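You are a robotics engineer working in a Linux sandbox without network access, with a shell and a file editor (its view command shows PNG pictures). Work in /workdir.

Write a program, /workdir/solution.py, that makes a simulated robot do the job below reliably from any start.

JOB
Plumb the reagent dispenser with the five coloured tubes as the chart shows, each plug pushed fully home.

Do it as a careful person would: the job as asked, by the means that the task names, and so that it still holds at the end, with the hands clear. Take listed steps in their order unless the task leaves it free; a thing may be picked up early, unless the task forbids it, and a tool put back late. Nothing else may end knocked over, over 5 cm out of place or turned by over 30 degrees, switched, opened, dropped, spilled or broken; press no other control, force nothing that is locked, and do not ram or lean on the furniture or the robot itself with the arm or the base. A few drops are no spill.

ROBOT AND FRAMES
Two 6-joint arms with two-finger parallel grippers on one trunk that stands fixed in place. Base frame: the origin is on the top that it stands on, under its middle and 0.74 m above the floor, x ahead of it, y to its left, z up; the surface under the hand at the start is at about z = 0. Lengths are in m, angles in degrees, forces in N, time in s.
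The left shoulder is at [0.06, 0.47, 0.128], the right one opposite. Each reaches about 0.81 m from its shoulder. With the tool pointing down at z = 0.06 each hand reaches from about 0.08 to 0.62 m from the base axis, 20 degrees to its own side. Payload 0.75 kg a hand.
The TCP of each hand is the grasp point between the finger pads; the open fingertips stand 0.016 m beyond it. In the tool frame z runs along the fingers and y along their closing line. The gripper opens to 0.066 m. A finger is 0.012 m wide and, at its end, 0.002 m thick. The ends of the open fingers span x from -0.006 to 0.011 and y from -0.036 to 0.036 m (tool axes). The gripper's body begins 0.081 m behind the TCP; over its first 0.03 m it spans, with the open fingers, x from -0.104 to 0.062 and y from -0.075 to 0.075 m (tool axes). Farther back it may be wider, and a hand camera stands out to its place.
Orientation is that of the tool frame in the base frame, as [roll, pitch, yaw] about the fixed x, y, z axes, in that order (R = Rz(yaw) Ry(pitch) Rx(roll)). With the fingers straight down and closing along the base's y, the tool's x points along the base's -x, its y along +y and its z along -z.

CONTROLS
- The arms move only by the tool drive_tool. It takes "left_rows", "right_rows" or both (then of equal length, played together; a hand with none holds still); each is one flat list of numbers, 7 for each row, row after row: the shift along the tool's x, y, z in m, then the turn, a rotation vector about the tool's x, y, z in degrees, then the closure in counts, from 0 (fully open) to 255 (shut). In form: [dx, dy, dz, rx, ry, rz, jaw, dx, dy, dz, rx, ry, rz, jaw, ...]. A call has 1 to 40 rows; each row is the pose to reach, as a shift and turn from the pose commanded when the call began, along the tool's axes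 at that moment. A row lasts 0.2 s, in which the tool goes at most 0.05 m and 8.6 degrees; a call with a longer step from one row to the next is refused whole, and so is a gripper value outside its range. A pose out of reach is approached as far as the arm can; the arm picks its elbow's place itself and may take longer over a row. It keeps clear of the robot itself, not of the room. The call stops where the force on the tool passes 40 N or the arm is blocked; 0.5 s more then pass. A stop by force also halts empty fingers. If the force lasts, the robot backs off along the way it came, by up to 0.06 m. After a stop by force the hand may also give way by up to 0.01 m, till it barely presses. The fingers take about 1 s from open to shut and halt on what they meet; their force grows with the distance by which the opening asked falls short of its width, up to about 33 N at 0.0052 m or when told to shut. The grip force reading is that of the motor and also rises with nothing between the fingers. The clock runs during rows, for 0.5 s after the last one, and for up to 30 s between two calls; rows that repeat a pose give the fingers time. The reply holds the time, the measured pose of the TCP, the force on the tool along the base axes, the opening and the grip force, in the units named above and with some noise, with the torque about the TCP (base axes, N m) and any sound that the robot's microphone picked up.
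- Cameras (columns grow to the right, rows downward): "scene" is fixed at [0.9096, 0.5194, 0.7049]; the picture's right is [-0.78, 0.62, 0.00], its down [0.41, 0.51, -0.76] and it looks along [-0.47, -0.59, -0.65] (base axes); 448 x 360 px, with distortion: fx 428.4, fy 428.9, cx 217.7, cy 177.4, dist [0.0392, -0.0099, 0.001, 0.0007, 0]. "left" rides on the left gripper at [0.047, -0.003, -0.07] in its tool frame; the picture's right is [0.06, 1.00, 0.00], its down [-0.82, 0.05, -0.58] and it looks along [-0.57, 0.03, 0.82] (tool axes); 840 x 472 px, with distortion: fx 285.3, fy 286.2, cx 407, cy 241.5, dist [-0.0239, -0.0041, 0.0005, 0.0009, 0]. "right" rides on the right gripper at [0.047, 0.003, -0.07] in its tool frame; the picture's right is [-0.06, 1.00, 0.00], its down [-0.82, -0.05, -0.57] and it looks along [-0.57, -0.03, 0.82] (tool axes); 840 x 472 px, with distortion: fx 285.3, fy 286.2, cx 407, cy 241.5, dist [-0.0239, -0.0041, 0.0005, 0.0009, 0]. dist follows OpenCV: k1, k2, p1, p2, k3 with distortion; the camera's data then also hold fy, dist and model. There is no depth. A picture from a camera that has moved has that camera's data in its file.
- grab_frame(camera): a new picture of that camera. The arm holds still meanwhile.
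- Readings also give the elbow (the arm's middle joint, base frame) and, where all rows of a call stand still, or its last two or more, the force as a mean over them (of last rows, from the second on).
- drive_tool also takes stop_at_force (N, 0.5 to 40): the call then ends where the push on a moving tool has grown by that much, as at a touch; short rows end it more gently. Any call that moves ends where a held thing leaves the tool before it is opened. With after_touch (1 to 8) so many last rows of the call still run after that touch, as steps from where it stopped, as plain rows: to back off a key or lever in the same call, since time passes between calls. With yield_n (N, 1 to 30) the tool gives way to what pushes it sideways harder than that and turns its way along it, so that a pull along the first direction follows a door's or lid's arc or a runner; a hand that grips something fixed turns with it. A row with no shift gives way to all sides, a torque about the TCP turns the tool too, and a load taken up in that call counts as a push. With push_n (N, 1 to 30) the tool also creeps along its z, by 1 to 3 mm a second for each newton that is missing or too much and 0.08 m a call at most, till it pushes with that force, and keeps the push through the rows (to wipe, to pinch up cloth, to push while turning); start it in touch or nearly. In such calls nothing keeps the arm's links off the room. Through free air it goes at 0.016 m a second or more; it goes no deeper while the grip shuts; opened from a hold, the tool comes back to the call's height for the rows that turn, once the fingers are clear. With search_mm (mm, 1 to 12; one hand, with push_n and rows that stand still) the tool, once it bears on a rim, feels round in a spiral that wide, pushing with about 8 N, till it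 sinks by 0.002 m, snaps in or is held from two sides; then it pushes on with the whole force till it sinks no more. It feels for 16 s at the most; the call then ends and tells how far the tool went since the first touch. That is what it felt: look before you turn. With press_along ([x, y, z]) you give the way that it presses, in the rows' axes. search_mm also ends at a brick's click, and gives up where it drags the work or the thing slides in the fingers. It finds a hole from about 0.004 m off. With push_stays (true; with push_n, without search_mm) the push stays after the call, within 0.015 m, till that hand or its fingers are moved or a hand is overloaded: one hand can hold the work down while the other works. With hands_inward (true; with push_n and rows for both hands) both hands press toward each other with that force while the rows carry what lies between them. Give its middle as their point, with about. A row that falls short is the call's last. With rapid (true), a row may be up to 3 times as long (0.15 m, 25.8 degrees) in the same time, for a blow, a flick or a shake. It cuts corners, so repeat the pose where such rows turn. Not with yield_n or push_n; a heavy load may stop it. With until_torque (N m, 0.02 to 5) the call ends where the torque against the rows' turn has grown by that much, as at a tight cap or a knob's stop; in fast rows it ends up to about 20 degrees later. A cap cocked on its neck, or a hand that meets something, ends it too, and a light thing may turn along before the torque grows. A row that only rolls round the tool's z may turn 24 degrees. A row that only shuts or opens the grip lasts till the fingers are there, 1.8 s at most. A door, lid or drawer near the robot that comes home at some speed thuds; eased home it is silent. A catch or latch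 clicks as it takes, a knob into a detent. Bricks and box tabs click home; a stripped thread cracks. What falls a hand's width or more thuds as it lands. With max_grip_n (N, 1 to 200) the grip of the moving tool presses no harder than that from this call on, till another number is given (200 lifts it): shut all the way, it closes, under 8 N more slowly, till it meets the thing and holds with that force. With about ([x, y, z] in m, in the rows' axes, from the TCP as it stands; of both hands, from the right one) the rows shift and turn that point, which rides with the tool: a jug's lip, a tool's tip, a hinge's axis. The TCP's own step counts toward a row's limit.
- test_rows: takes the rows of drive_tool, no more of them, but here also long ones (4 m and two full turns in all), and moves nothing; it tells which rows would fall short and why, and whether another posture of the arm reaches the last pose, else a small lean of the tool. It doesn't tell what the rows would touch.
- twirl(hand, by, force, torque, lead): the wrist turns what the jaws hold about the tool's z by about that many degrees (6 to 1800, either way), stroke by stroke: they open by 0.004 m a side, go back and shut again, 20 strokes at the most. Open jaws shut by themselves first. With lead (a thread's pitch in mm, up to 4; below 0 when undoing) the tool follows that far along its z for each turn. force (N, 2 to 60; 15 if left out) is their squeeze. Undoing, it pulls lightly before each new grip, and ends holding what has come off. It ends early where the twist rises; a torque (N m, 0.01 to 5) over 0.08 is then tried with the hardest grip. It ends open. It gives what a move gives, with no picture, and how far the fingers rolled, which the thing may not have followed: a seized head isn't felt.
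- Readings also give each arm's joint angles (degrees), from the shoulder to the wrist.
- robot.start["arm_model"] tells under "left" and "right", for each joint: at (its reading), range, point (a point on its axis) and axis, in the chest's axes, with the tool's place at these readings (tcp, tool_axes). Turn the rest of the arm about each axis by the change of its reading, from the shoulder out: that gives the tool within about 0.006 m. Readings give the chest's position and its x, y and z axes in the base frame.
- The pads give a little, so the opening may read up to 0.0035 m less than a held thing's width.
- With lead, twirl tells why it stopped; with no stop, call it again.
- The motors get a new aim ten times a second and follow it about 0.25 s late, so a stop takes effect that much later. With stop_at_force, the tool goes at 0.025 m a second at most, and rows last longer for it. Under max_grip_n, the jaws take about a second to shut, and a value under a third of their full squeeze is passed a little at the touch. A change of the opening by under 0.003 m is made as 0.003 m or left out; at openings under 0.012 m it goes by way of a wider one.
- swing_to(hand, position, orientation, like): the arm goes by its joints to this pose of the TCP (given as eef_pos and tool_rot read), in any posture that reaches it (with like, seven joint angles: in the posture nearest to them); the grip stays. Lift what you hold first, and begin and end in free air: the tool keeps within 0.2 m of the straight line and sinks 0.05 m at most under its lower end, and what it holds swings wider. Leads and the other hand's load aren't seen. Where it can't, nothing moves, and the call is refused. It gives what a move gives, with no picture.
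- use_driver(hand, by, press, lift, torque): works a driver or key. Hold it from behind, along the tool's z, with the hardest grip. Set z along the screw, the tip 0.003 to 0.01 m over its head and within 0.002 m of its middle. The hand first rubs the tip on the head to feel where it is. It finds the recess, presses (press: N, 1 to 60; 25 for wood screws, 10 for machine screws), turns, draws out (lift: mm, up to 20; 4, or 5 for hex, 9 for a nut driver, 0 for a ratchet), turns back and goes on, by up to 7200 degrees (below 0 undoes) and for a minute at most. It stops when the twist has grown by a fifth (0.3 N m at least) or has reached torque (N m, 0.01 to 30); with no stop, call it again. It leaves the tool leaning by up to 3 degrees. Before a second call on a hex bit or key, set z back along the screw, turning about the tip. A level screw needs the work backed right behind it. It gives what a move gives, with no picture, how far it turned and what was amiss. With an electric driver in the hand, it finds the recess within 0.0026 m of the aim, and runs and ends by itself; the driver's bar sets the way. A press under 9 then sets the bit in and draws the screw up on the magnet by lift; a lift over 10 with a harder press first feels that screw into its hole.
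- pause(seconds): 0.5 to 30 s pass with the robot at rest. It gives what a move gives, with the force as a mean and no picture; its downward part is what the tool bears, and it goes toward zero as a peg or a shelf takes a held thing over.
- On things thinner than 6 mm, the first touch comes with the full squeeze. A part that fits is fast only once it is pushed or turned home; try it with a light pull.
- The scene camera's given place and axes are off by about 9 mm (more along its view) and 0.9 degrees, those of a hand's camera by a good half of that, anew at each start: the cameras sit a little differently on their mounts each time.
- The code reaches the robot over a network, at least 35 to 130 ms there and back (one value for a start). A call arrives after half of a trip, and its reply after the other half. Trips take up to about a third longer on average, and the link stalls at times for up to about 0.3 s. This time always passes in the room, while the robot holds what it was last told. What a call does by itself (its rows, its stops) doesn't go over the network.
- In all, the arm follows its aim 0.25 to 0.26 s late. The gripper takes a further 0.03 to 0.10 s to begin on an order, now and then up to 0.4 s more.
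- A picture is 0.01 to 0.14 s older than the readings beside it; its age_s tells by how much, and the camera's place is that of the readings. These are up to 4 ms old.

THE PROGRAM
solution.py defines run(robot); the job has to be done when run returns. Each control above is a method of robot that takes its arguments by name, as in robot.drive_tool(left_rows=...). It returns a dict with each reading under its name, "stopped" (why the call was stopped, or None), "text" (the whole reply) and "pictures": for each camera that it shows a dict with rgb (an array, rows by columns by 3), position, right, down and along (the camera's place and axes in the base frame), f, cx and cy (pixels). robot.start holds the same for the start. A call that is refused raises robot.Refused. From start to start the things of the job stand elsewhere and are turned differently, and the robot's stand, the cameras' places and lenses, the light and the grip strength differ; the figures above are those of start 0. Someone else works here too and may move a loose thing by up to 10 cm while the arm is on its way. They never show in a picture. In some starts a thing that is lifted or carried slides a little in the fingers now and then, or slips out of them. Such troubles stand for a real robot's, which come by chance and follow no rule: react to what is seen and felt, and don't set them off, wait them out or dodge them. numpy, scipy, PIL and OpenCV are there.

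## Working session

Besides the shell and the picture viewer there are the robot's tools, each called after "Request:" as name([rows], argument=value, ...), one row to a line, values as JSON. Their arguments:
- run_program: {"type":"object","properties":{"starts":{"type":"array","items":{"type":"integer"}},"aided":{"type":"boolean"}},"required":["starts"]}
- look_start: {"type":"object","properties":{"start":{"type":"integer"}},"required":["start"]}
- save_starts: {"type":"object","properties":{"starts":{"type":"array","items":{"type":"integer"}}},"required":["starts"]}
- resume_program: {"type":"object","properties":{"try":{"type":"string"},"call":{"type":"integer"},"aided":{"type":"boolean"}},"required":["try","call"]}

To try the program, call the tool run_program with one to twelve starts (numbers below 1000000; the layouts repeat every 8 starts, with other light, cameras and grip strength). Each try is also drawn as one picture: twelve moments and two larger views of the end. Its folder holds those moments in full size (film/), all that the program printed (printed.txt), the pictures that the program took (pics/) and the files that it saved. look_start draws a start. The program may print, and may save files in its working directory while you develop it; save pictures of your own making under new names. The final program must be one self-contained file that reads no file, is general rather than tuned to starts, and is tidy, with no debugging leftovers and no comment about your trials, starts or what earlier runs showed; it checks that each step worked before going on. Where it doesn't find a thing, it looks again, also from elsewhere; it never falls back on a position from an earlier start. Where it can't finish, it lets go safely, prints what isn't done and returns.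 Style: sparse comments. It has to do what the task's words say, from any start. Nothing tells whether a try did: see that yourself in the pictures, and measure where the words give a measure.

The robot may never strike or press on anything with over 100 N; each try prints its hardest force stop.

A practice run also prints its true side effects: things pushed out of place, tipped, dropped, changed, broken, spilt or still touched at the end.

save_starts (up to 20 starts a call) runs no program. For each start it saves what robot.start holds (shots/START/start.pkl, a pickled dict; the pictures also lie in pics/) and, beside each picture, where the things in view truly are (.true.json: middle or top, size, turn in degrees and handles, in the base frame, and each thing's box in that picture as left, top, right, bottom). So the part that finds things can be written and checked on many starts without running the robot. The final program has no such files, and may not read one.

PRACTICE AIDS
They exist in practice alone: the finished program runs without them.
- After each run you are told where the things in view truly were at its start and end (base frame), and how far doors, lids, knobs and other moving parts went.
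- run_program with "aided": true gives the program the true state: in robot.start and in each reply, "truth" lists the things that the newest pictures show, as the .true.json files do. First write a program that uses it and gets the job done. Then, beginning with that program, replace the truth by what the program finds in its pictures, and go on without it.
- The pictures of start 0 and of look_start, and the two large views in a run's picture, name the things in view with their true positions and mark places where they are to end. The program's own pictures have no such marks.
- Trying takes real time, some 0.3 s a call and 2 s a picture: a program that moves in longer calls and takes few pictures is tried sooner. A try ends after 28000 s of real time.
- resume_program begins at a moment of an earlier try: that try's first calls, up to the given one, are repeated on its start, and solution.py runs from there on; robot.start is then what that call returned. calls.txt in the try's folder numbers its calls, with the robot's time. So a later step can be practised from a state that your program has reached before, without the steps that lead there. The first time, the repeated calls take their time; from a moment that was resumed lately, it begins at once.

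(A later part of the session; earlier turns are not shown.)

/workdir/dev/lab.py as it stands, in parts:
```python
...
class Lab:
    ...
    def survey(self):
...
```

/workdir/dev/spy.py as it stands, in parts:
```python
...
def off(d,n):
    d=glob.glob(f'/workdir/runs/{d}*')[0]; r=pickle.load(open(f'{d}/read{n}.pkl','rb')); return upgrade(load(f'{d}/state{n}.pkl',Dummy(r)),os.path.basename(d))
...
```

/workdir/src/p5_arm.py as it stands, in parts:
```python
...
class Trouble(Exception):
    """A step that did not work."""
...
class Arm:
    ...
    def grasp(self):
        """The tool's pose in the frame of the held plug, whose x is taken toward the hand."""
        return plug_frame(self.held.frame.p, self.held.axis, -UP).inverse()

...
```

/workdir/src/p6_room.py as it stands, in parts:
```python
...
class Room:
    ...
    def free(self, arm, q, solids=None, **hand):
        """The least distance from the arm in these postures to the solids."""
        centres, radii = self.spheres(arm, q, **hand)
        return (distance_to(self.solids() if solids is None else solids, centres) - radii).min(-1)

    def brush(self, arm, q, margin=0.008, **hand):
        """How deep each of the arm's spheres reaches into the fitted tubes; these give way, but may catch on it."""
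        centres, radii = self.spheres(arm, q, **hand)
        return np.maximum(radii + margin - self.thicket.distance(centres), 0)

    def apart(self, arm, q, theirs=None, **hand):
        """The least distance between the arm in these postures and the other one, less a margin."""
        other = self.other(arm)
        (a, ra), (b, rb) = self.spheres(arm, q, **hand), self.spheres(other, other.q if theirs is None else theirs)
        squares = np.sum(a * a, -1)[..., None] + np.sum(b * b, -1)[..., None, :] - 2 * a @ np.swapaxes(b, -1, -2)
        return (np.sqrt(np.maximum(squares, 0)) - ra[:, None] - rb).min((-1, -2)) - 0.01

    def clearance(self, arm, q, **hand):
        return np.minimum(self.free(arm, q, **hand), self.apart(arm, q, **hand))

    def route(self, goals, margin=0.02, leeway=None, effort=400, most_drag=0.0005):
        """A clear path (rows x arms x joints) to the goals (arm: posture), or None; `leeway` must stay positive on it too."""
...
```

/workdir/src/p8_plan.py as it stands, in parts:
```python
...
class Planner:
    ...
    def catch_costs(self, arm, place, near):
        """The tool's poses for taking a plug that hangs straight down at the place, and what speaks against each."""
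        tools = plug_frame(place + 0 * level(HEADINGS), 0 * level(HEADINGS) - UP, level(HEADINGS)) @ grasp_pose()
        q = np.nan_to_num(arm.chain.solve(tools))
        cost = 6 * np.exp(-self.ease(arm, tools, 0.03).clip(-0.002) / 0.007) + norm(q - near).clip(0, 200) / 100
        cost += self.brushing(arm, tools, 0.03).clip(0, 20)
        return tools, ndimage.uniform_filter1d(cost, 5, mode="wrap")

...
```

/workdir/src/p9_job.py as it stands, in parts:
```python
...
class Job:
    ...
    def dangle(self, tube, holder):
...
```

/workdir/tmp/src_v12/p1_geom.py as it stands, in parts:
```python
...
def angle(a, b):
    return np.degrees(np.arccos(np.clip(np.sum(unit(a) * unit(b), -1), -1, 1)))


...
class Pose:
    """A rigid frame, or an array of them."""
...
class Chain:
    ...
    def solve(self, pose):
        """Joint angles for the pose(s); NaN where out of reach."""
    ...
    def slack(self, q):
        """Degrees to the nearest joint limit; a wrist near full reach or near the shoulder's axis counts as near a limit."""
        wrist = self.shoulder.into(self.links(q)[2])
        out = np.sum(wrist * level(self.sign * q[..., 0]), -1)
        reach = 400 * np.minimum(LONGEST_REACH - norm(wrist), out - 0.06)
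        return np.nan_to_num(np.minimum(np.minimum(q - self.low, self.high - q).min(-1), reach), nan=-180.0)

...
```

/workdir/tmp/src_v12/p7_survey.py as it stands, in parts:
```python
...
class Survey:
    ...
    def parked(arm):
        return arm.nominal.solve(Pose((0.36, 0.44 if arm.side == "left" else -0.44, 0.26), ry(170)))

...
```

Request:
run_program(starts=[104,105,106,107,108,109,110], aided=true)

```text
start 104: the program ran to its end; ended at 1553 s after 1008 calls; force stops 0; side effects: none; picture: runs/064_start104/film.png
truly, at the start (base frame, m): red tube middle [0.557, -0.225, 0.005]; red plug middle [0.486, -0.119, 0.008], turned -143.0 degrees; red plug middle [0.468, -0.147, 0.007], turned 134.0 degrees; yellow tube middle [0.462, 0.119, 0.003]; yellow plug middle [0.506, 0.009, 0.007], turned -62.0 degrees; yellow plug middle [0.471, 0.001, 0.007], turned -86.0 degrees; blue tube middle [0.562, 0.24, 0.003]; blue plug middle [0.581, 0.153, 0.007], turned -86.0 degrees; blue plug middle [0.545, 0.153, 0.007], turned -86.0 degrees; green tube middle [0.56, 0.034, 0.003]; green plug middle [0.587, -0.045, 0.007], turned -82.0 degrees; green plug middle [0.551, -0.049, 0.007], turned -72.0 degrees; orange tube middle [0.555, -0.241, 0.006]; orange plug middle [0.6, -0.163, 0.008], turned 153.0 degrees; orange plug middle [0.566, -0.154, 0.008], turned 158.0 degrees; rinse bottle middle [0.375, -0.157, 0.064], turned 90.0 degrees
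truly, at the end (base frame, m): red tube middle [0.429, -0.154, 0.138]; red plug middle [0.375, -0.036, 0.07], turned -118.0 degrees; red plug middle [0.375, -0.293, 0.129], turned -90.0 degrees; yellow tube middle [0.419, -0.104, 0.148]; yellow plug middle [0.375, 0.0, 0.07], turned 51.0 degrees; yellow plug middle [0.375, -0.225, 0.129], turned 8.0 degrees; blue tube middle [0.367, -0.08, 0.159]; blue plug middle [0.375, -0.072, 0.07], turned -49.0 degrees; blue plug middle [0.375, -0.156, 0.13], turned -86.0 degrees; green tube middle [0.398, 0.048, 0.126]; green plug middle [0.375, 0.102, 0.082], turned 24.0 degrees; green plug middle [0.375, 0.036, 0.07], turned 50.0 degrees; orange tube middle [0.37, 0.17, 0.181]; orange plug middle [0.375, 0.222, 0.116], turned -99.0 degrees; orange plug middle [0.375, 0.142, 0.082], turned -72.0 degrees; buffer bottle middle [0.375, -0.293, 0.064], turned 90.0 degrees
@850 green tube: the fingers did not close on the plug
gauge 6 [0.3, -0.3, -0.3, 0.7, -0.4, 0.1, -0.6, 0.1, -0.3, -0.6]
All five tubes are plumbed.
MB 538 calls 1008 cpu 194 pecks [1, 1, 1, 1, 1, 1, 1, 1, 1, 1] homes [0.1, -0.3, 0.2, -0.5, -0.1, 0.2, -0.4, 0.3, 0.3, -0.4, 0.3, -0.3, -0.6, -0.3, 0.6, -0.4, 0.1, 0.9, 0.1, 0.7, -0.6, -0.3]

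start 105: the program ran to its end; ended at 1270 s after 828 calls; force stops 0; side effects: none; picture: runs/064_start105/film.png
truly, at the start (base frame, m): red tube middle [0.206, -0.223, 0.004]; red plug middle [0.25, -0.11, 0.007], turned -16.0 degrees; red plug middle [0.219, -0.098, 0.007], turned -13.0 degrees; yellow tube middle [0.262, 0.153, 0.003]; yellow plug middle [0.252, 0.033, 0.007], turned -48.0 degrees; yellow plug middle [0.219, 0.048, 0.007], turned -128.0 degrees; blue tube middle [0.327, 0.291, 0.003]; blue plug middle [0.333, 0.202, 0.007], turned -93.0 degrees; blue plug middle [0.298, 0.207, 0.007], turned -144.0 degrees; green tube middle [0.268, 0.034, 0.003]; green plug middle [0.243, -0.032, 0.007], turned -37.0 degrees; green plug middle [0.207, -0.025, 0.007], turned -123.0 degrees; orange tube middle [0.279, -0.289, 0.003]; orange plug middle [0.322, -0.211, 0.007], turned -96.0 degrees; orange plug middle [0.296, -0.204, 0.007], turned -120.0 degrees; rinse bottle middle [0.125, -0.107, 0.064], turned 90.0 degrees
truly, at the end (base frame, m): red tube middle [0.142, -0.113, 0.149]; red plug middle [0.125, 0.014, 0.07], turned -95.0 degrees; red plug middle [0.126, -0.243, 0.129], turned -65.0 degrees; yellow tube middle [0.14, -0.074, 0.147]; yellow plug middle [0.125, 0.05, 0.07], turned -180.0 degrees; yellow plug middle [0.125, -0.174, 0.129], turned -156.0 degrees; blue tube middle [0.134, -0.043, 0.174]; blue plug middle [0.125, -0.022, 0.07], turned -130.0 degrees; blue plug middle [0.125, -0.106, 0.129], turned -83.0 degrees; green tube middle [0.153, 0.134, 0.139]; green plug middle [0.125, 0.152, 0.082], turned 101.0 degrees; green plug middle [0.125, 0.086, 0.07], turned 155.0 degrees; orange tube middle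 [0.139, 0.233, 0.112]; orange plug middle [0.125, 0.192, 0.082], turned 100.0 degrees; orange plug middle [0.125, 0.272, 0.116], turned 77.0 degrees; buffer bottle middle [0.126, -0.243, 0.064], turned 90.0 degrees
gauge 4 [0.5, 0.0, 0.0, 0.3, 0.4, 0.2, 0.3, -0.3, -0.3, -0.1]
All five tubes are plumbed.
MB 544 calls 828 cpu 133 pecks [1, 1, 1, 1, 1, 1, 1, 1, 1, 1] homes [0.2, 0.1, -0.1, -0.5, -0.2, 0.1, 0.0, -0.3, -0.1, -0.1, 0.5, 0.0, 1.0, 0.0, 0.4, -0.2, -0.3, -0.3, 0.3, 0.2, -0.1, 0.3]

start 106: the program ran to its end; ended at 2009 s after 1296 calls; force stops 1, the hardest at 40 N; side effects: none; picture: runs/064_start106/film.png
truly, at the start (base frame, m): red tube middle [0.478, -0.254, 0.003]; red plug middle [0.501, -0.132, 0.007], turned -81.0 degrees; red plug middle [0.465, -0.131, 0.007], turned -81.0 degrees; yellow tube middle [0.48, 0.136, 0.003]; yellow plug middle [0.51, 0.022, 0.007], turned -68.0 degrees; yellow plug middle [0.475, 0.018, 0.007], turned -93.0 degrees; blue tube middle [0.556, 0.274, 0.003]; blue plug middle [0.562, 0.186, 0.007], turned -94.0 degrees; blue plug middle [0.527, 0.191, 0.007], turned -94.0 degrees; green tube middle [0.584, -0.021, 0.003]; green plug middle [0.574, -0.105, 0.007], turned -107.0 degrees; green plug middle [0.54, -0.093, 0.007], turned -98.0 degrees; orange tube middle [0.604, -0.29, 0.003]; orange plug middle [0.592, -0.202, 0.007], turned -63.0 degrees; orange plug middle [0.558, -0.214, 0.007], turned -67.0 degrees; rinse bottle middle [0.375, -0.157, 0.064], turned 90.0 degrees
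truly, at the end (base frame, m): red tube middle [0.368, -0.161, 0.189]; red plug middle [0.375, -0.293, 0.129], turned -85.0 degrees; red plug middle [0.375, -0.036, 0.07], turned -168.0 degrees; yellow tube middle [0.423, -0.115, 0.118]; yellow plug middle [0.375, -0.225, 0.129], turned 124.0 degrees; yellow plug middle [0.375, 0.0, 0.07], turned -25.0 degrees; blue tube middle [0.375, -0.088, 0.176]; blue plug middle [0.375, -0.072, 0.07], turned 136.0 degrees; blue plug middle [0.375, -0.157, 0.129], turned 140.0 degrees; green tube middle [0.336, 0.084, 0.118]; green plug middle [0.375, 0.101, 0.083], turned 56.0 degrees; green plug middle [0.375, 0.036, 0.07], turned 113.0 degrees; orange tube middle [0.391, 0.17, 0.18]; orange plug middle [0.375, 0.222, 0.116], turned -132.0 degrees; orange plug middle [0.375, 0.142, 0.082], turned -159.0 degrees; buffer bottle middle [0.375, -0.293, 0.064], turned 90.0 degrees
@212 blue tube: a pose is out of reach
@720 green tube: the fingers did not close on the plug
@887 green tube: the plug in valve OUT is not home
@910 green tube: the plug in valve OUT is not home
<c924 the arm did not get to its pose: stopped in row 3 (left hand): the force on the tool passed its limit at 40 N (the readings are from after the stop); the commanded pose is now the measured one> @927 green tube: the arm did not get to its pose: stopped in row 3 (left hand): the force on the tool passed its limit at 40 N (the readings are from after the stop); the commanded pose is now the measured one
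<LAG c938 14> <LAG c939 13> @939 green tube: a hand is held back
<LAG c941 28> gauge 7 [0.9, None, -0.0, -0.2, -0.3, 0.2, None, -0.3, None, 0.1]
gauge 8 [-0.1, inf, -0.3, 0.0, -0.4, -0.2, 0.2, -0.1, -0.5, 0.8]
@1210 orange tube: the fingers did not close on the plug
@1219 orange tube: the plug is no longer where it was
gauge 4 [-0.4, -0.2, -0.0, -0.1, 0.3, 0.4, -0.6, -0.0, 0.2, 0.1]
All five tubes are plumbed.
MB 532 calls 1296 cpu 227 pecks [1, 2, 1, 1, 1, 1, 1, 1, 2, 1] homes [0.3, -0.2, -0.1, -0.3, -0.1, -0.0, 0.6, -0.1, 2.1, 3.4, 2.1, 3.1, 1.4, 0.0, 0.0, 0.9, 1.0, -3.8, 0.6, -0.0, -0.2, -0.3, -0.3, 0.2, 0.1, 0.5, -0.1, -0.1, None, 1.4, None, -0.3, 0.0, -0.4, -0.1, -0.2, 0.2, -0.5, 0.2, None, 0.5, -0.4, -0.2, -0.0, -0.1, -0.6, 0.3, 0.4, -0.0, 0.2, 0.1]

start 107: the program ran to its end; ended at 928 s after 645 calls; force stops 0; side effects: plumb yellow tube b is still touched; picture: runs/064_start107/film.png
truly, at the start (base frame, m): red tube middle [0.484, -0.177, 0.003]; red plug middle [0.508, -0.055, 0.007], turned -81.0 degrees; red plug middle [0.472, -0.053, 0.007], turned -81.0 degrees; yellow tube middle [0.495, 0.207, 0.003]; yellow plug middle [0.494, 0.085, 0.007], turned -153.0 degrees; yellow plug middle [0.461, 0.099, 0.007], turned -173.0 degrees; blue tube middle [0.544, 0.256, 0.003]; blue plug middle [0.559, 0.169, 0.007], turned -88.0 degrees; blue plug middle [0.523, 0.17, 0.007], turned -88.0 degrees; green tube middle [0.566, 0.011, 0.003]; green plug middle [0.582, -0.072, 0.007], turned -90.0 degrees; green plug middle [0.546, -0.07, 0.007], turned -81.0 degrees; orange tube middle [0.564, -0.338, 0.003]; orange plug middle [0.567, -0.25, 0.007], turned -74.0 degrees; orange plug middle [0.531, -0.256, 0.007], turned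 -77.0 degrees; rinse bottle middle [0.375, -0.157, 0.064], turned 90.0 degrees
truly, at the end (base frame, m): red tube middle [0.366, -0.171, 0.161]; red plug middle [0.375, -0.293, 0.129], turned -62.0 degrees; red plug middle [0.375, -0.036, 0.07], turned -135.0 degrees; yellow tube middle [0.535, 0.177, 0.011]; yellow plug middle [0.47, -0.002, 0.007], turned 147.0 degrees; yellow plug middle [0.477, 0.354, 0.04], turned 66.0 degrees; blue tube middle [0.368, -0.096, 0.167]; blue plug middle [0.375, -0.072, 0.07], turned -17.0 degrees; blue plug middle [0.375, -0.156, 0.129], turned -18.0 degrees; green tube middle [0.569, 0.011, 0.003]; green plug middle [0.582, -0.072, 0.007], turned -113.0 degrees; green plug middle [0.549, -0.071, 0.007], turned -78.0 degrees; orange tube middle [0.346, 0.169, 0.169]; orange plug middle [0.375, 0.142, 0.082], turned -99.0 degrees; orange plug middle [0.375, 0.222, 0.116], turned 160.0 degrees; buffer bottle middle [0.375, -0.293, 0.064], turned 90.0 degrees
@283 blue tube: no room to let the tube hang
@283 blue tube: no room to let the tube hang
@283 blue tube: no room to let the tube hang
@592 yellow tube: no room to let the tube hang
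@620 yellow tube: the plug is no longer where it was
@620 yellow tube: no room to let the tube hang
@620 yellow tube: no room to let the tube hang
@620 yellow tube: no room to let the tube hang
@645 yellow tube: no room to let the tube hang
@645 yellow tube: no room to let the tube hang
@645 yellow tube: no room to let the tube hang
@645 yellow tube: no room to let the tube hang
@645 yellow tube: no room to let the tube hang
CAP
MB 530 calls 645 cpu 102 pecks [3, 1, 1, 1, 1, 1] homes [0.3, 0.1, -0.4, -0.4, 0.2, -0.4]

start 108: the program ran to its end; ended at 1307 s after 852 calls; force stops 0; side effects: none; picture: runs/064_start108/film.png
truly, at the start (base frame, m): red tube middle [0.474, -0.253, 0.003]; red plug middle [0.497, -0.131, 0.007], turned -85.0 degrees; red plug middle [0.461, -0.13, 0.007], turned -78.0 degrees; yellow tube middle [0.49, 0.08, 0.003]; yellow plug middle [0.503, -0.041, 0.007], turned -94.0 degrees; yellow plug middle [0.468, -0.031, 0.007], turned -122.0 degrees; blue tube middle [0.532, 0.146, 0.003]; blue plug middle [0.56, 0.062, 0.007], turned -80.0 degrees; blue plug middle [0.524, 0.058, 0.007], turned -81.0 degrees; green tube middle [0.57, 0.021, 0.003]; green plug middle [0.6, -0.044, 0.007], turned -91.0 degrees; green plug middle [0.564, -0.044, 0.007], turned -174.0 degrees; orange tube middle [0.525, -0.28, 0.003]; orange plug middle [0.555, -0.197, 0.007], turned -93.0 degrees; orange plug middle [0.519, -0.191, 0.007], turned -94.0 degrees; tubing chart middle [0.205, -0.007, 0.133], turned 87.0 degrees
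truly, at the end (base frame, m): red tube middle [0.378, -0.157, 0.151]; red plug middle [0.375, -0.036, 0.07], turned -149.0 degrees; red plug middle [0.375, -0.293, 0.129], turned -101.0 degrees; yellow tube middle [0.426, -0.118, 0.147]; yellow plug middle [0.376, -0.225, 0.129], turned -134.0 degrees; yellow plug middle [0.375, 0.0, 0.07], turned -130.0 degrees; blue tube middle [0.375, -0.088, 0.163]; blue plug middle [0.375, -0.157, 0.129], turned 172.0 degrees; blue plug middle [0.375, -0.072, 0.07], turned 82.0 degrees; green tube middle [0.386, 0.054, 0.142]; green plug middle [0.375, 0.102, 0.082], turned -7.0 degrees; green plug middle [0.375, 0.036, 0.07], turned -145.0 degrees; orange tube middle [0.361, 0.164, 0.178]; orange plug middle [0.375, 0.142, 0.082], turned -40.0 degrees; orange plug middle [0.375, 0.222, 0.116], turned 141.0 degrees; buffer bottle middle [0.375, -0.293, 0.064], turned 90.0 degrees
gauge 7 [0.3, -0.2, None, -0.2, None, -0.0, -0.0, 0.3, 0.2, -0.2]
All five tubes are plumbed.
MB 529 calls 852 cpu 162 pecks [1, 1, 1, 1, 1, 1, 1, 1, 1, 1] homes [0.0, -0.3, 0.3, -0.1, 0.1, 0.0, 0.3, -0.2, -0.1, 0.4, 0.8, 0.0, 0.3, -0.2, 0.2, -0.2, -0.0, 0.3, -0.0, -0.2]

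start 109: the program ran to its end; ended at 1243 s after 854 calls; force stops 0; side effects: none; picture: runs/064_start109/film.png
truly, at the start (base frame, m): red tube middle [0.478, -0.282, 0.003]; red plug middle [0.487, -0.158, 0.007], turned -74.0 degrees; red plug middle [0.451, -0.161, 0.007], turned -74.0 degrees; yellow tube middle [0.5, 0.025, 0.003]; yellow plug middle [0.508, -0.09, 0.007], turned -127.0 degrees; yellow plug middle [0.465, -0.093, 0.007], turned -97.0 degrees; blue tube middle [0.583, 0.234, 0.003]; blue plug middle [0.605, 0.148, 0.007], turned -84.0 degrees; blue plug middle [0.569, 0.146, 0.007], turned -83.0 degrees; green tube middle [0.575, 0.033, 0.003]; green plug middle [0.535, -0.049, 0.007], turned -123.0 degrees; green plug middle [0.49, 0.011, 0.007], turned 52.0 degrees; orange tube middle [0.566, -0.215, 0.003]; orange plug middle [0.58, -0.127, 0.007], turned -82.0 degrees; orange plug middle [0.544, -0.129, 0.007], turned -85.0 degrees; rinse bottle middle [0.375, -0.157, 0.064], turned 90.0 degrees
truly, at the end (base frame, m): red tube middle [0.42, -0.168, 0.165]; red plug middle [0.375, -0.036, 0.07], turned 47.0 degrees; red plug middle [0.375, -0.293, 0.129], turned 90.0 degrees; yellow tube middle [0.393, -0.099, 0.197]; yellow plug middle [0.375, -0.224, 0.129], turned -39.0 degrees; yellow plug middle [0.375, 0.0, 0.07], turned -36.0 degrees; blue tube middle [0.347, -0.092, 0.159]; blue plug middle [0.375, -0.157, 0.129], turned 157.0 degrees; blue plug middle [0.375, -0.072, 0.07], turned 71.0 degrees; green tube middle [0.4, 0.063, 0.141]; green plug middle [0.375, 0.036, 0.07], turned -145.0 degrees; green plug middle [0.375, 0.102, 0.082], turned -56.0 degrees; orange tube middle [0.378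, 0.172, 0.182]; orange plug middle [0.375, 0.222, 0.116], turned -128.0 degrees; orange plug middle [0.375, 0.142, 0.082], turned -138.0 degrees; buffer bottle middle [0.375, -0.293, 0.064], turned 90.0 degrees
gauge 4 [None, 0.3, None, -0.0, 0.4, -0.1, None, 0.1, 0.2, -0.2]
All five tubes are plumbed.
MB 527 calls 854 cpu 132 pecks [1, 1, 1, 1, 1, 1, 1, 1, 1, 1] homes [-0.1, -0.2, 0.3, -0.0, 0.4, -0.3, 0.2, 0.1, 0.3, -0.6, 0.3, -0.0, 0.1, 0.4, -0.1, -0.2, 0.2]

start 110: the program ran to its end; ended at 1336 s after 876 calls; force stops 0; side effects: none; picture: runs/064_start110/film.png
truly, at the start (base frame, m): red tube middle [0.257, -0.205, 0.003]; red plug middle [0.249, -0.079, 0.007], turned -96.0 degrees; red plug middle [0.213, -0.093, 0.007], turned -87.0 degrees; yellow tube middle [0.263, 0.14, 0.003]; yellow plug middle [0.242, 0.024, 0.007], turned -66.0 degrees; yellow plug middle [0.209, 0.033, 0.007], turned -129.0 degrees; blue tube middle [0.329, 0.245, 0.004]; blue plug middle [0.32, 0.152, 0.007], turned -105.0 degrees; blue plug middle [0.262, 0.185, 0.011], turned 168.0 degrees; green tube middle [0.303, 0.082, 0.003]; green plug middle [0.32, 0.001, 0.007], turned -132.0 degrees; green plug middle [0.285, -0.001, 0.007], turned -91.0 degrees; orange tube middle [0.268, -0.218, 0.006]; orange plug middle [0.307, -0.14, 0.007], turned 83.0 degrees; orange plug middle [0.272, -0.128, 0.007], turned 77.0 degrees; rinse bottle middle [0.125, -0.107, 0.064], turned 90.0 degrees
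truly, at the end (base frame, m): red tube middle [0.177, -0.116, 0.126]; red plug middle [0.125, 0.014, 0.07], turned -173.0 degrees; red plug middle [0.125, -0.243, 0.129], turned -50.0 degrees; yellow tube middle [0.094, -0.047, 0.174]; yellow plug middle [0.125, 0.05, 0.07], turned 120.0 degrees; yellow plug middle [0.125, -0.175, 0.129], turned 19.0 degrees; blue tube middle [0.095, -0.046, 0.163]; blue plug middle [0.125, -0.022, 0.07], turned -131.0 degrees; blue plug middle [0.125, -0.107, 0.129], turned 24.0 degrees; green tube middle [0.101, 0.12, 0.147]; green plug middle [0.125, 0.152, 0.082], turned 147.0 degrees; green plug middle [0.125, 0.086, 0.07], turned 34.0 degrees; orange tube middle [0.135, 0.224, 0.181]; orange plug middle [0.125, 0.272, 0.116], turned -140.0 degrees; orange plug middle [0.125, 0.192, 0.082], turned -81.0 degrees; buffer bottle middle [0.125, -0.244, 0.064], turned 90.0 degrees
<c858 the arm did not get to its pose: it fell short> gauge 3 [0.2, 0.2, -0.3, -0.1, 0.2, 0.1, -0.1, -0.2, -0.3, 0.2]
All five tubes are plumbed.
MB 581 calls 876 cpu 143 pecks [1, 1, 1, 2, 1, 1, 1, 1, 1, 1] homes [0.3, 0.1, -0.1, -0.8, 0.1, -0.5, -0.6, 0.1, 0.1, 0.2, 0.2, 0.2, -0.3, 0.2, -0.1, -0.2, -0.3, -0.1, 0.1, 0.2]
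```

```bash
cd /workdir; grep -v "^ home\|^ port\|^ \[" runs/064_start107/log.txt | awk '/call 2[2-9][0-9]|call 3[0-3][0-9]|call 5[4-9][0-9]|call 6[0-9][0-9]/{p=1} /call 3[4-9][0-9]|call 4[0-9][0-9]/{p=0} p' | grep -v '^$' | cut -c1-250
```

```text
## call 233 t=334 cpu=42 blue seated [] held ['l'] unsure [] 
 hanging want [ 0.14 -0.03  0.07] at [ 0.109 -0.048  0.074] held l [ 0.172 -0.041  0.357] [ 0.56 -0.15  0.82] tilt 18 cost 2.6 lean 53 clear 16
 follow 66 [-0.1  3.  -0.4  5.5  1.   2.7] tilt 14
 follow 67 [-0.3 -1.7  1.  -1.9 -0.5 -1.9] tilt 15
 follow 68 [ 0.3 -0.2  0.6  0.9 -0.1 -2.7] tilt 14
 held l 69 gap 0.0147 pad [ 1.4 -0.1 -1.1] lean 54.1 chg 0.1 1.4 57/0.62 T 55/91
 held r 70 gap 0.013 pad [-4.5  0.  -0.8] lean 59.2 chg 1.2 0.1 59/0.61 T 37/60
 FORCED loosen
## call 257 t=362 cpu=45 blue seated [] held ['l'] unsure [] 
 laid l [0.125 0.359 0.011] 90 dip 0
## call 267 t=385 cpu=47 blue seated [] held [] unsure [] 
 follow 73 [-0.4 -0.5 -0.1 -0.6  0.4  0.2] tilt 90
 follow 74 [-0.3 -0.1  0.3 -0.5 -0.5  0.3] tilt 90
 held l 75 gap 0.0147 pad [-0.1 -0.  -2.5] lean 52.0 chg 0.9 1.0 52/0.48 T -125/51
## call 283 t=400 cpu=48 blue seated [] held ['l'] unsure [] 
 TROUBLE 283 no room to let the tube hang [([0.129, 0.332, 0.044], -39.0, 88), ([0.141, 0.09, 0.013], 52.0, 81)] ['advance', 'catch', 'dangle', 'present']
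## call 283 t=400 cpu=49 blue seated [] held ['l'] unsure [] 
 TROUBLE 283 no room to let the tube hang [([0.129, 0.332, 0.044], -39.0, 88), ([0.141, 0.09, 0.013], 52.0, 81)] ['advance', 'catch', 'dangle', 'present']
## call 283 t=400 cpu=50 blue seated [] held ['l'] unsure [] 
 TROUBLE 283 no room to let the tube hang [([0.129, 0.332, 0.044], -39.0, 88), ([0.141, 0.09, 0.013], 52.0, 81)] ['advance', 'catch', 'dangle', 'present']
## call 283 t=400 cpu=51 blue seated [] held ['l'] unsure [] 
 hanging want [ 0.11 -0.06  0.13] at [ 0.101 -0.062  0.139] held l [ 0.124 -0.078  0.421] [ 0.19 -0.35  0.92] tilt 18 cost 1.6 lean 59 clear 16
 follow 79 [-0.4  2.3  0.5  9.   2.6  2. ] tilt 13
 follow 80 [-0.4 -0.8  0.6  1.7  0.3 -0.2] tilt 12
 follow 81 [ 0.4 -0.5 -0.  -0.9 -0.6  0.1] tilt 12
 held l 82 gap 0.0141 pad [-1.8 -0.2 -2.6] lean 52.9 chg 1.8 1.1 53/0.48 T 52/98
 held r 83 gap 0.0141 pad [-3.3 -0.5 -1.6] lean 65.6 chg 1.8 0.9 66/0.53 T 54/67
## call 312 t=456 cpu=55 blue seated [] held ['l', 'r'] unsure [] 
 held l 84 gap 0.0139 pad [-1.7  0.  -2.5] lean 51.3 chg 0.3 1.7 51/0.59 T 52/54
## call 550 t=783 cpu=79 yellow seated [] held [] unsure [] 
 FORCED 0 [np.float64(3.8), np.float64(7.2)]
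 follow 128 [-0.3 -0.7  0.3 -2.4  1.2  0.3] tilt 90
 follow 129 [-0.2  0.1 -0.  -0.3 -0.5 -0.2] tilt 90
 held l 130 gap 0.0147 pad [ 0.8  0.1 -1.3] lean 79.2 chg 3.5 1.2 78/0.43 T -100/80
## call 565 t=798 cpu=80 yellow seated [] held ['l'] unsure [] 
 laid l [0.126 0.36  0.008] 90 dip 0
## call 576 t=823 cpu=83 yellow seated [] held [] unsure [] 
 follow 133 [ 2.2  1.2 -0.  -4.  -1.   1.1] tilt 90
 follow 134 [-0.1 -0.2  0.1  0.1  0.6 -0.1] tilt 90
 held l 135 gap 0.0147 pad [ 0.5  0.  -2.7] lean 49.1 chg 1.4 2.1 50/0.57 T -137/51
## call 592 t=841 cpu=84 yellow seated [] held ['l'] unsure [] 
 TROUBLE 592 no room to let the tube hang [([0.139, 0.359, 0.008], -56.0, 95), ([0.119, 0.022, 0.043], 82.0, 94)] ['advance', 'catch', 'dangle', 'present']
## call 592 t=841 cpu=85 yellow seated [] held ['l'] unsure [] 
 hanging want [ 0.11 -0.03  0.1 ] at [ 0.096 -0.044  0.092] held l [ 0.075 -0.074  0.484] [-0.5  -0.69  0.53] tilt 44 cost 2.3 lean 53 clear 16
 follow 139 [  0.5  12.5  -5.7  14.  -20.2 -54.7] tilt 22
 follow 140 [  5.2 -12.2   0.3  22.2   6.4  15.7] tilt 20
 follow 141 [  6.2  -6.8   2.9 -12.2  -0.6 -32.3] tilt 19
 follow 142 [ 2.  -6.1  4.5  6.6  4.6 -1.1] tilt 25
 TROUBLE 620 the plug is no longer where it was [([0.104, -0.065, 0.087], 139.0, 22), ([0.071, -0.073, 0.489], 137.0, 123)] ['advance', 'catch', 'take_hanging', 'close_in']
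## call 620 t=895 cpu=91 yellow seated [] held ['l'] unsure [] 
 TROUBLE 620 no room to let the tube hang [([0.104, -0.065, 0.087], 139.0, 22), ([0.071, -0.073, 0.489], 137.0, 123)] ['advance', 'catch', 'dangle', 'present']
## call 620 t=895 cpu=91 yellow seated [] held ['l'] unsure [] 
 TROUBLE 620 no room to let the tube hang [([0.104, -0.065, 0.087], 139.0, 22), ([0.071, -0.073, 0.489], 137.0, 123)] ['advance', 'catch', 'dangle', 'present']
## call 620 t=895 cpu=92 yellow seated [] held ['l'] unsure [] 
 TROUBLE 620 no room to let the tube hang [([0.104, -0.065, 0.087], 139.0, 22), ([0.071, -0.073, 0.489], 137.0, 123)] ['advance', 'catch', 'dangle', 'present']
## call 620 t=895 cpu=93 yellow seated [] held ['l'] unsure [] STUCK
 laid l [0.081 0.359 0.01 ] 120 dip 0
## call 629 t=914 cpu=94 yellow seated [] held [] unsure [] 
 follow 146 [ 0.3 -0.1  0.4  0.1 -0.8  0.4] tilt 90
 follow 147 [-0.3  0.  -0.1  0.   0.   0.6] tilt 90
 held l 148 gap 0.0147 pad [ 1.6 -0.1 -2.6] lean 47.9 chg 2.2 0.9 48/0.59 T -133/47
## call 645 t=928 cpu=95 yellow seated [] held ['l'] unsure [] 
 TROUBLE 645 no room to let the tube hang [([0.095, -0.002, 0.007], 147.0, 90), ([0.102, 0.354, 0.04], 65.0, 90)] ['advance', 'catch', 'dangle', 'present']
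## call 645 t=928 cpu=96 yellow seated [] held ['l'] unsure [] 
 TROUBLE 645 no room to let the tube hang [([0.095, -0.002, 0.007], 147.0, 90), ([0.102, 0.354, 0.04], 65.0, 90)] ['advance', 'catch', 'dangle', 'present']
## call 645 t=928 cpu=97 yellow seated [] held ['l'] unsure [] 
 TROUBLE 645 no room to let the tube hang [([0.095, -0.002, 0.007], 147.0, 90), ([0.102, 0.354, 0.04], 65.0, 90)] ['advance', 'catch', 'dangle', 'present']
## call 645 t=928 cpu=98 yellow seated [] held ['l'] unsure [] 
 TROUBLE 645 no room to let the tube hang [([0.095, -0.002, 0.007], 147.0, 90), ([0.102, 0.354, 0.04], 65.0, 90)] ['advance', 'catch', 'dangle', 'present']
## call 645 t=928 cpu=99 yellow seated [] held ['l'] unsure [] 
 TROUBLE 645 no room to let the tube hang [([0.095, -0.002, 0.007], 147.0, 90), ([0.102, 0.354, 0.04], 65.0, 90)] ['advance', 'catch', 'dangle', 'present']
## call 645 t=928 cpu=100 yellow seated [] held ['l'] unsure [] STUCK
```

```bash
cd /workdir; for s in 104 105 106 107 108 109 110; do echo "== $s"; grep -o "FORCED.*\|laid.*dip -\?[0-9]*\|## call [0-9]* \S* \S* [a-z]* seated \[\] held \[\]\|held [lr] [0-9]* gap \S* pad \[[^]]*\] lean \S*" runs/064_start$s/log.txt | awk '/##/{printf "\n%s %s:",$3,$6; n=0; next} /FORCED/{printf " F%s",$2; next} /laid/{printf " %s",$0; next} /held/{if(n==0) printf " %s lean %s",$2,$NF; n++}'; echo; done
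```

```text
== 104

42 orange: F0 r lean 79.5 laid r [ 0.125 -0.361  0.009] -105 dip 0
70 orange: r lean 54.1
178 blue: F0 l lean 81.1 laid l [0.126 0.359 0.009] 90 dip 0
205 blue: l lean 54.7
320 red: r lean 52.6 Floosen laid r [ 0.125 -0.359  0.009] -105 dip 0
379 red: r lean 54.4
523 yellow: F1 r lean 107.1 laid r [ 0.099 -0.45   0.009] -120 dip 0
551 yellow: r lean 52.5
675 green: F1 r lean 120.4 laid r [ 0.125 -0.391  0.009] -105 dip 0
703 green: r lean 58.5 laid r [ 0.127 -0.451  0.01 ] -90 dip 0
807 green: r lean 52.7
== 105

32 orange: r lean 52.4 Floosen laid r [ 0.08  -0.12   0.008] -135 dip 0
76 orange: r lean 52.8
189 blue: F1 l lean 52.4 laid l [0.08  0.09  0.009] 135 dip 0
214 blue: l lean 51.3
331 red: F1 r lean 54.1 laid r [0.079 0.121 0.007] 120 dip 0
358 red: r lean 52.3
476 green: F0 r lean 79.1 laid r [ 0.126 -0.179  0.009] -105 dip 0
503 green: r lean 53.0
635 yellow: F0 l lean 79.6 laid l [0.125 0.3   0.011] 105 dip 0
661 yellow: l lean 52.6
== 106

37 orange: F0 r lean 79.4 laid r [ 0.126 -0.39   0.01 ] -105 dip 0
64 orange: r lean 53.9
176 blue: F0 l lean 79.0 laid l [0.126 0.359 0.01 ] 90 dip 0
203 blue:
212 blue: l lean 71.9 laid l [0.125 0.36  0.011] 90 dip 0
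237 blue: l lean 52.9
353 red: F0 r lean 79.2 laid r [ 0.125 -0.39   0.008] -105 dip 0
380 red: r lean 52.1
498 yellow: F1 l lean 47.8 laid l [0.08  0.418 0.009] 105 dip 0
526 yellow: l lean 52.9
653 green: r lean 90.1 laid r [ 0.126 -0.361  0.01 ] -105 dip 0
679 green: r lean 53.1 Floosen laid r [ 0.126 -0.42   0.011] -105 dip 0
766 green: r lean 52.9 laid r [ 0.127 -0.36   0.01 ] -105 dip 0
955 green: r lean 53.6
== 107

36 orange: F1 r lean 53.7 laid r [ 0.125 -0.359  0.01 ] -105 dip 1
63 orange: r lean 49.5
218 blue: l lean 52.7 Floosen laid l [0.125 0.359 0.011] 90 dip 0
267 blue: l lean 52.0
390 red: F1 r lean 53.0 laid r [ 0.125 -0.359  0.009] -105 dip 0
418 red: r lean 53.9
550 yellow: F0 l lean 79.2 laid l [0.126 0.36  0.008] 90 dip 0
576 yellow: l lean 49.1 laid l [0.081 0.359 0.01 ] 120 dip 0
629 yellow: l lean 47.9
== 108

34 orange: F0 r lean 79.1 laid r [ 0.125 -0.389  0.009] -105 dip 0
59 orange: r lean 54.2
163 blue: F0 l lean 53.6 laid l [0.126 0.359 0.009] 90 dip 0
188 blue: l lean 52.3
325 red: F0 r lean 79.4 laid r [ 0.126 -0.419  0.01 ] -105 dip 0
351 red: r lean 53.4
470 yellow: l lean 55.1 Floosen laid l [0.125 0.358 0.008] 90 dip 1
523 yellow: l lean 52.4
674 green: F1 l lean 48.0 laid l [0.124 0.361 0.009] 90 dip 0
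701 green: l lean 58.9
== 109

32 blue: F1 l lean 52.7 laid l [0.125 0.359 0.009] 90 dip 0
58 blue: l lean 54.0
170 red: r lean 54.3 Floosen laid l [ 0.096 -0.094  0.055] 158 dip 89 laid r [ 0.124 -0.45   0.007] -90 dip 0
222 red: r lean 55.1
348 orange: F1 r lean 53.6 laid r [ 0.125 -0.419  0.009] -120 dip 0
375 orange: r lean 52.0
518 yellow: F0 l lean 54.8 laid l [0.125 0.359 0.009] 105 dip 1
545 yellow: l lean 53.4
679 green: F0 l lean 47.9 laid l [0.125 0.36  0.01 ] 90 dip 0
705 green: l lean 59.0
== 110

48 orange: r lean 51.8 Floosen laid r [ 0.126 -0.389  0.008] -105 dip 0
95 orange: r lean 51.5
215 blue: F0 l lean 78.4 laid l [0.126 0.209 0.011] 105 dip 0
240 blue: l lean 52.0
377 red: F0 r lean 79.8 laid r [ 0.127 -0.45   0.01 ] -90 dip 0
406 red: r lean 51.9
546 green: F1 l lean 54.1 laid l [0.126 0.329 0.01 ] 105 dip 0
573 green: l lean 47.2
703 yellow: F1 l lean 52.1 laid l [0.125 0.27  0.01 ] 105 dip 0
729 yellow: l lean 53.1
```

```bash
cd /workdir; cat > dev/k35.py <<'E'
from spy import *
for n,col in ((283,'blue'),(620,'yellow'),(645,'yellow')):
    job=off('064_start107',n); tube=next(t for t in job.tubes if t.colour==col); l,r=job.arms
    print(n,'len',tube.length,'q',l.q.round(),'slack',l.chain.slack(l.q),'clear',job.room.clearance(l,l.q),'lean',angle(l.grasp.R[:,2],UP),'r',r.tool.p.round(2),np.abs(job.survey.parked(r)-r.q).max())
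    h0=job.planner.hanging_holds
    def hh(*a):
        H=h0(*a); print(' holds',len(H))
        for tool,place in H[:12]:
            q=l.chain.solve(tool); print('  ',place.round(2),tool.p.round(2),q.round(),'free',job.room.free(l,q).round(3),'apart',job.room.apart(l,q).round(3),'slack',l.chain.slack(q).round(),'brush',job.room.brush(l,q).sum().round(3),job.room.route({l:q},.03) is not None,job.room.route({l:q},.02,most_drag=.0015) is not None)
        raise Trouble()
    job.planner.hanging_holds=hh
    try: job.dangle(tube,l)
    except Trouble: pass
E
cd dev; time python k35.py
```

```text
283 len 0.29545 q [ 34.  31.  89. -40.  72. -69.] slack 35.47224979245555 clear 0.014599434169482697 lean 51.984040372559676 r [-0.02 -0.44  0.26] 0.8985209971729073
 holds 1
   [ 0.11 -0.06  0.13] [ 0.11 -0.07  0.41] [ 49.  29.  60. 139.  19.  37.] free 0.023 apart 0.296 slack 9.0 brush 0.0 True True
620 len 0.40325 q [46. 27. 51. 98. 30. 25.] slack 13.717010669134444 clear 0.031221283257739194 lean 49.07747479079933 r [-0.02 -0.44  0.26] 0.341567457612296
 holds 0
645 len 0.40325 q [ 27.  48.  59. -25. 108. -38.] slack 13.713462983197175 clear 0.028396600375714134 lean 47.90345454345051 r [-0.02 -0.44  0.26] 0.6278940820278578
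 holds 0
real	0m6.765s
user	0m6.535s
sys	0m0.233s
```

```bash
cd /workdir; sed -n '/def dangle/,/def shed/p' src/p9_job.py; cat > dev/k35.py <<'E'
from spy import *
for n,col in ((283,'blue'),(645,'yellow')):
    job=off('064_start107',n); tube=next(t for t in job.tubes if t.colour==col); l,r=job.arms
    print('chart',[ (p.frame.p.round(3) if hasattr(p,'frame') else vars(p)) for p in job.room.chart], 'shoulder',l.chain.shoulder.p)
    def hh(holder,rotations,offsets,middle,near,avoid):
        print(middle,len(rotations))
        for y in np.arange(-.24,.25,.06):
          for x,z in ((.11,.07),(.14,.1),(.11,.17)):
            place=np.array([x,y,z]); tools=Pose(place-offsets,rotations); q=holder.chain.solve(tools); sl=holder.chain.slack(q); ok=sl>0
            fr=job.room.free(holder,q[ok]) if ok.any() else np.zeros(0)
            c=job.planner.catch_costs(r,place,near)[1].min()
            print(place.round(2),'catch',round(c,1),'tot',round(c+abs(y-middle[1])/.15+z/.2,1),'reach',ok.sum(),'free',(fr>.02).sum(),fr.max(initial=0).round(3))
        raise Trouble()
    job.planner.hanging_holds=hh
    try: job.dangle(tube,l)
    except Trouble: pass
E
cd dev; time python k35.py
```

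```text
    def dangle(self, tube, holder):
        g = grid(yaw=np.arange(-120, 121, 15), pitch=(-15, 0, 15, 30, 50), roll=np.arange(0, 360, 30))
        rotations = rz(g["yaw"]) @ ry(90 + g["pitch"]) @ rz(g["roll"])
        rotations = rotations[(rotations @ holder.held.axis)[:, 2] > -0.05]
        axes = rotations @ holder.held.axis
        bend = np.radians(angle(axes, UP))[:, None] / 2
        hang = (0.15 * (1 - np.cos(bend)) - tube.length) * UP - 0.11 * np.sin(bend) * level(heading(axes))
        self.present(tube, holder, rotations, rotations @ holder.held.frame.p + hang)
        if tube.may_be_wound:
            self.shed(holder)
            tube.may_be_wound = False

    def shed(self, arm):
chart [array([-0.086,  0.149,  0.   ]), array([-0.086,  0.149,  0.   ])] shoulder [-0.3175  0.469   0.128 ]
[ 0.     -0.1145  0.0895] 459
[ 0.11 -0.24  0.07] catch 0.8 tot 2.0 reach 0 free 0 0.0
[ 0.14 -0.24  0.1 ] catch 0.6 tot 1.9 reach 0 free 0 0.0
[ 0.11 -0.24  0.17] catch 0.6 tot 2.3 reach 0 free 0 0.0
[ 0.11 -0.18  0.07] catch 0.8 tot 1.6 reach 0 free 0 0.0
[ 0.14 -0.18  0.1 ] catch 0.6 tot 1.6 reach 0 free 0 0.0
[ 0.11 -0.18  0.17] catch 0.6 tot 1.9 reach 0 free 0 0.0
[ 0.11 -0.12  0.07] catch 0.8 tot 1.2 reach 45 free 0 0.0
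[ 0.14 -0.12  0.1 ] catch 0.7 tot 1.2 reach 5 free 0 0.0
[ 0.11 -0.12  0.17] catch 0.7 tot 1.6 reach 0 free 0 0.0
[ 0.11 -0.06  0.07] catch 0.9 tot 1.6 reach 92 free 0 0.019
[ 0.14 -0.06  0.1 ] catch 0.8 tot 1.7 reach 57 free 0 0.009
[ 0.11 -0.06  0.17] catch 0.8 tot 2.1 reach 48 free 2 0.021
[0.11 0.   0.07] catch 0.9 tot 2.0 reach 150 free 90 0.049
[0.14 0.   0.1 ] catch 1.0 tot 2.3 reach 104 free 61 0.04
[0.11 0.   0.17] catch 1.0 tot 2.6 reach 89 free 69 0.053
[0.11 0.06 0.07] catch 1.1 tot 2.6 reach 201 free 167 0.072
[0.14 0.06 0.1 ] catch 1.3 tot 2.9 reach 157 free 128 0.063
[0.11 0.06 0.17] catch 1.3 tot 3.3 reach 125 free 114 0.076
[0.11 0.12 0.07] catch 1.6 tot 3.5 reach 249 free 215 0.088
[0.14 0.12 0.1 ] catch 2.6 tot 4.7 reach 201 free 177 0.083
[0.11 0.12 0.17] catch 2.5 tot 4.9 reach 175 free 164 0.092
[0.11 0.18 0.07] catch 10.8 tot 13.1 reach 292 free 264 0.096
[0.14 0.18 0.1 ] catch 10.8 tot 13.2 reach 238 free 215 0.093
[0.11 0.18 0.17] catch 10.8 tot 13.6 reach 205 free 193 0.095
[0.11 0.24 0.07] catch 10.8 tot 13.5 reach 320 free 303 0.095
[0.14 0.24 0.1 ] catch 10.8 tot 13.6 reach 281 free 261 0.096
[0.11 0.24 0.17] catch 10.8 tot 14.0 reach 240 free 230 0.095
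chart [array([-0.086,  0.149,  0.   ]), array([-0.086,  0.149,  0.   ])] shoulder [-0.3175  0.469   0.128 ]
[ 0.     -0.1125  0.0895] 425
[ 0.11 -0.24  0.07] catch 0.6 tot 1.8 reach 0 free 0 0.0
[ 0.14 -0.24  0.1 ] catch 0.7 tot 2.1 reach 0 free 0 0.0
[ 0.11 -0.24  0.17] catch 0.7 tot 2.4 reach 0 free 0 0.0
[ 0.11 -0.18  0.07] catch 0.7 tot 1.5 reach 0 free 0 0.0
[ 0.14 -0.18  0.1 ] catch 0.8 tot 1.7 reach 0 free 0 0.0
[ 0.11 -0.18  0.17] catch 0.8 tot 2.1 reach 0 free 0 0.0
[ 0.11 -0.12  0.07] catch 1.1 tot 1.5 reach 0 free 0 0.0
[ 0.14 -0.12  0.1 ] catch 0.9 tot 1.4 reach 0 free 0 0.0
[ 0.11 -0.12  0.17] catch 0.9 tot 1.8 reach 0 free 0 0.0
[ 0.11 -0.06  0.07] catch 4.0 tot 4.7 reach 36 free 0 0.018
[ 0.14 -0.06  0.1 ] catch 1.2 tot 2.0 reach 7 free 0 0.0
[ 0.11 -0.06  0.17] catch 1.0 tot 2.2 reach 0 free 0 0.0
[0.11 0.   0.07] catch 2.9 tot 4.0 reach 82 free 62 0.052
[0.14 0.   0.1 ] catch 1.3 tot 2.5 reach 42 free 20 0.037
[0.11 0.   0.17] catch 1.2 tot 2.8 reach 20 free 15 0.034
[0.11 0.06 0.07] catch 2.7 tot 4.2 reach 121 free 112 0.075
[0.14 0.06 0.1 ] catch 1.8 tot 3.4 reach 80 free 71 0.063
[0.11 0.06 0.17] catch 1.5 tot 3.5 reach 50 free 48 0.066
[0.11 0.12 0.07] catch 8.0 tot 9.9 reach 172 free 162 0.092
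[0.14 0.12 0.1 ] catch 6.0 tot 8.0 reach 121 free 114 0.084
[0.11 0.12 0.17] catch 2.6 tot 5.0 reach 78 free 77 0.088
[0.11 0.18 0.07] catch 10.9 tot 13.2 reach 203 free 192 0.095
[0.14 0.18 0.1 ] catch 10.9 tot 13.4 reach 153 free 148 0.095
[0.11 0.18 0.17] catch 10.9 tot 13.7 reach 116 free 114 0.095
[0.11 0.24 0.07] catch 10.9 tot 13.6 reach 230 free 219 0.096
[0.14 0.24 0.1 ] catch 10.9 tot 13.8 reach 192 free 187 0.096
[0.11 0.24 0.17] catch 10.9 tot 14.1 reach 137 free 135 0.095
real	0m1.918s
user	0m1.963s
sys	0m0.140s
```

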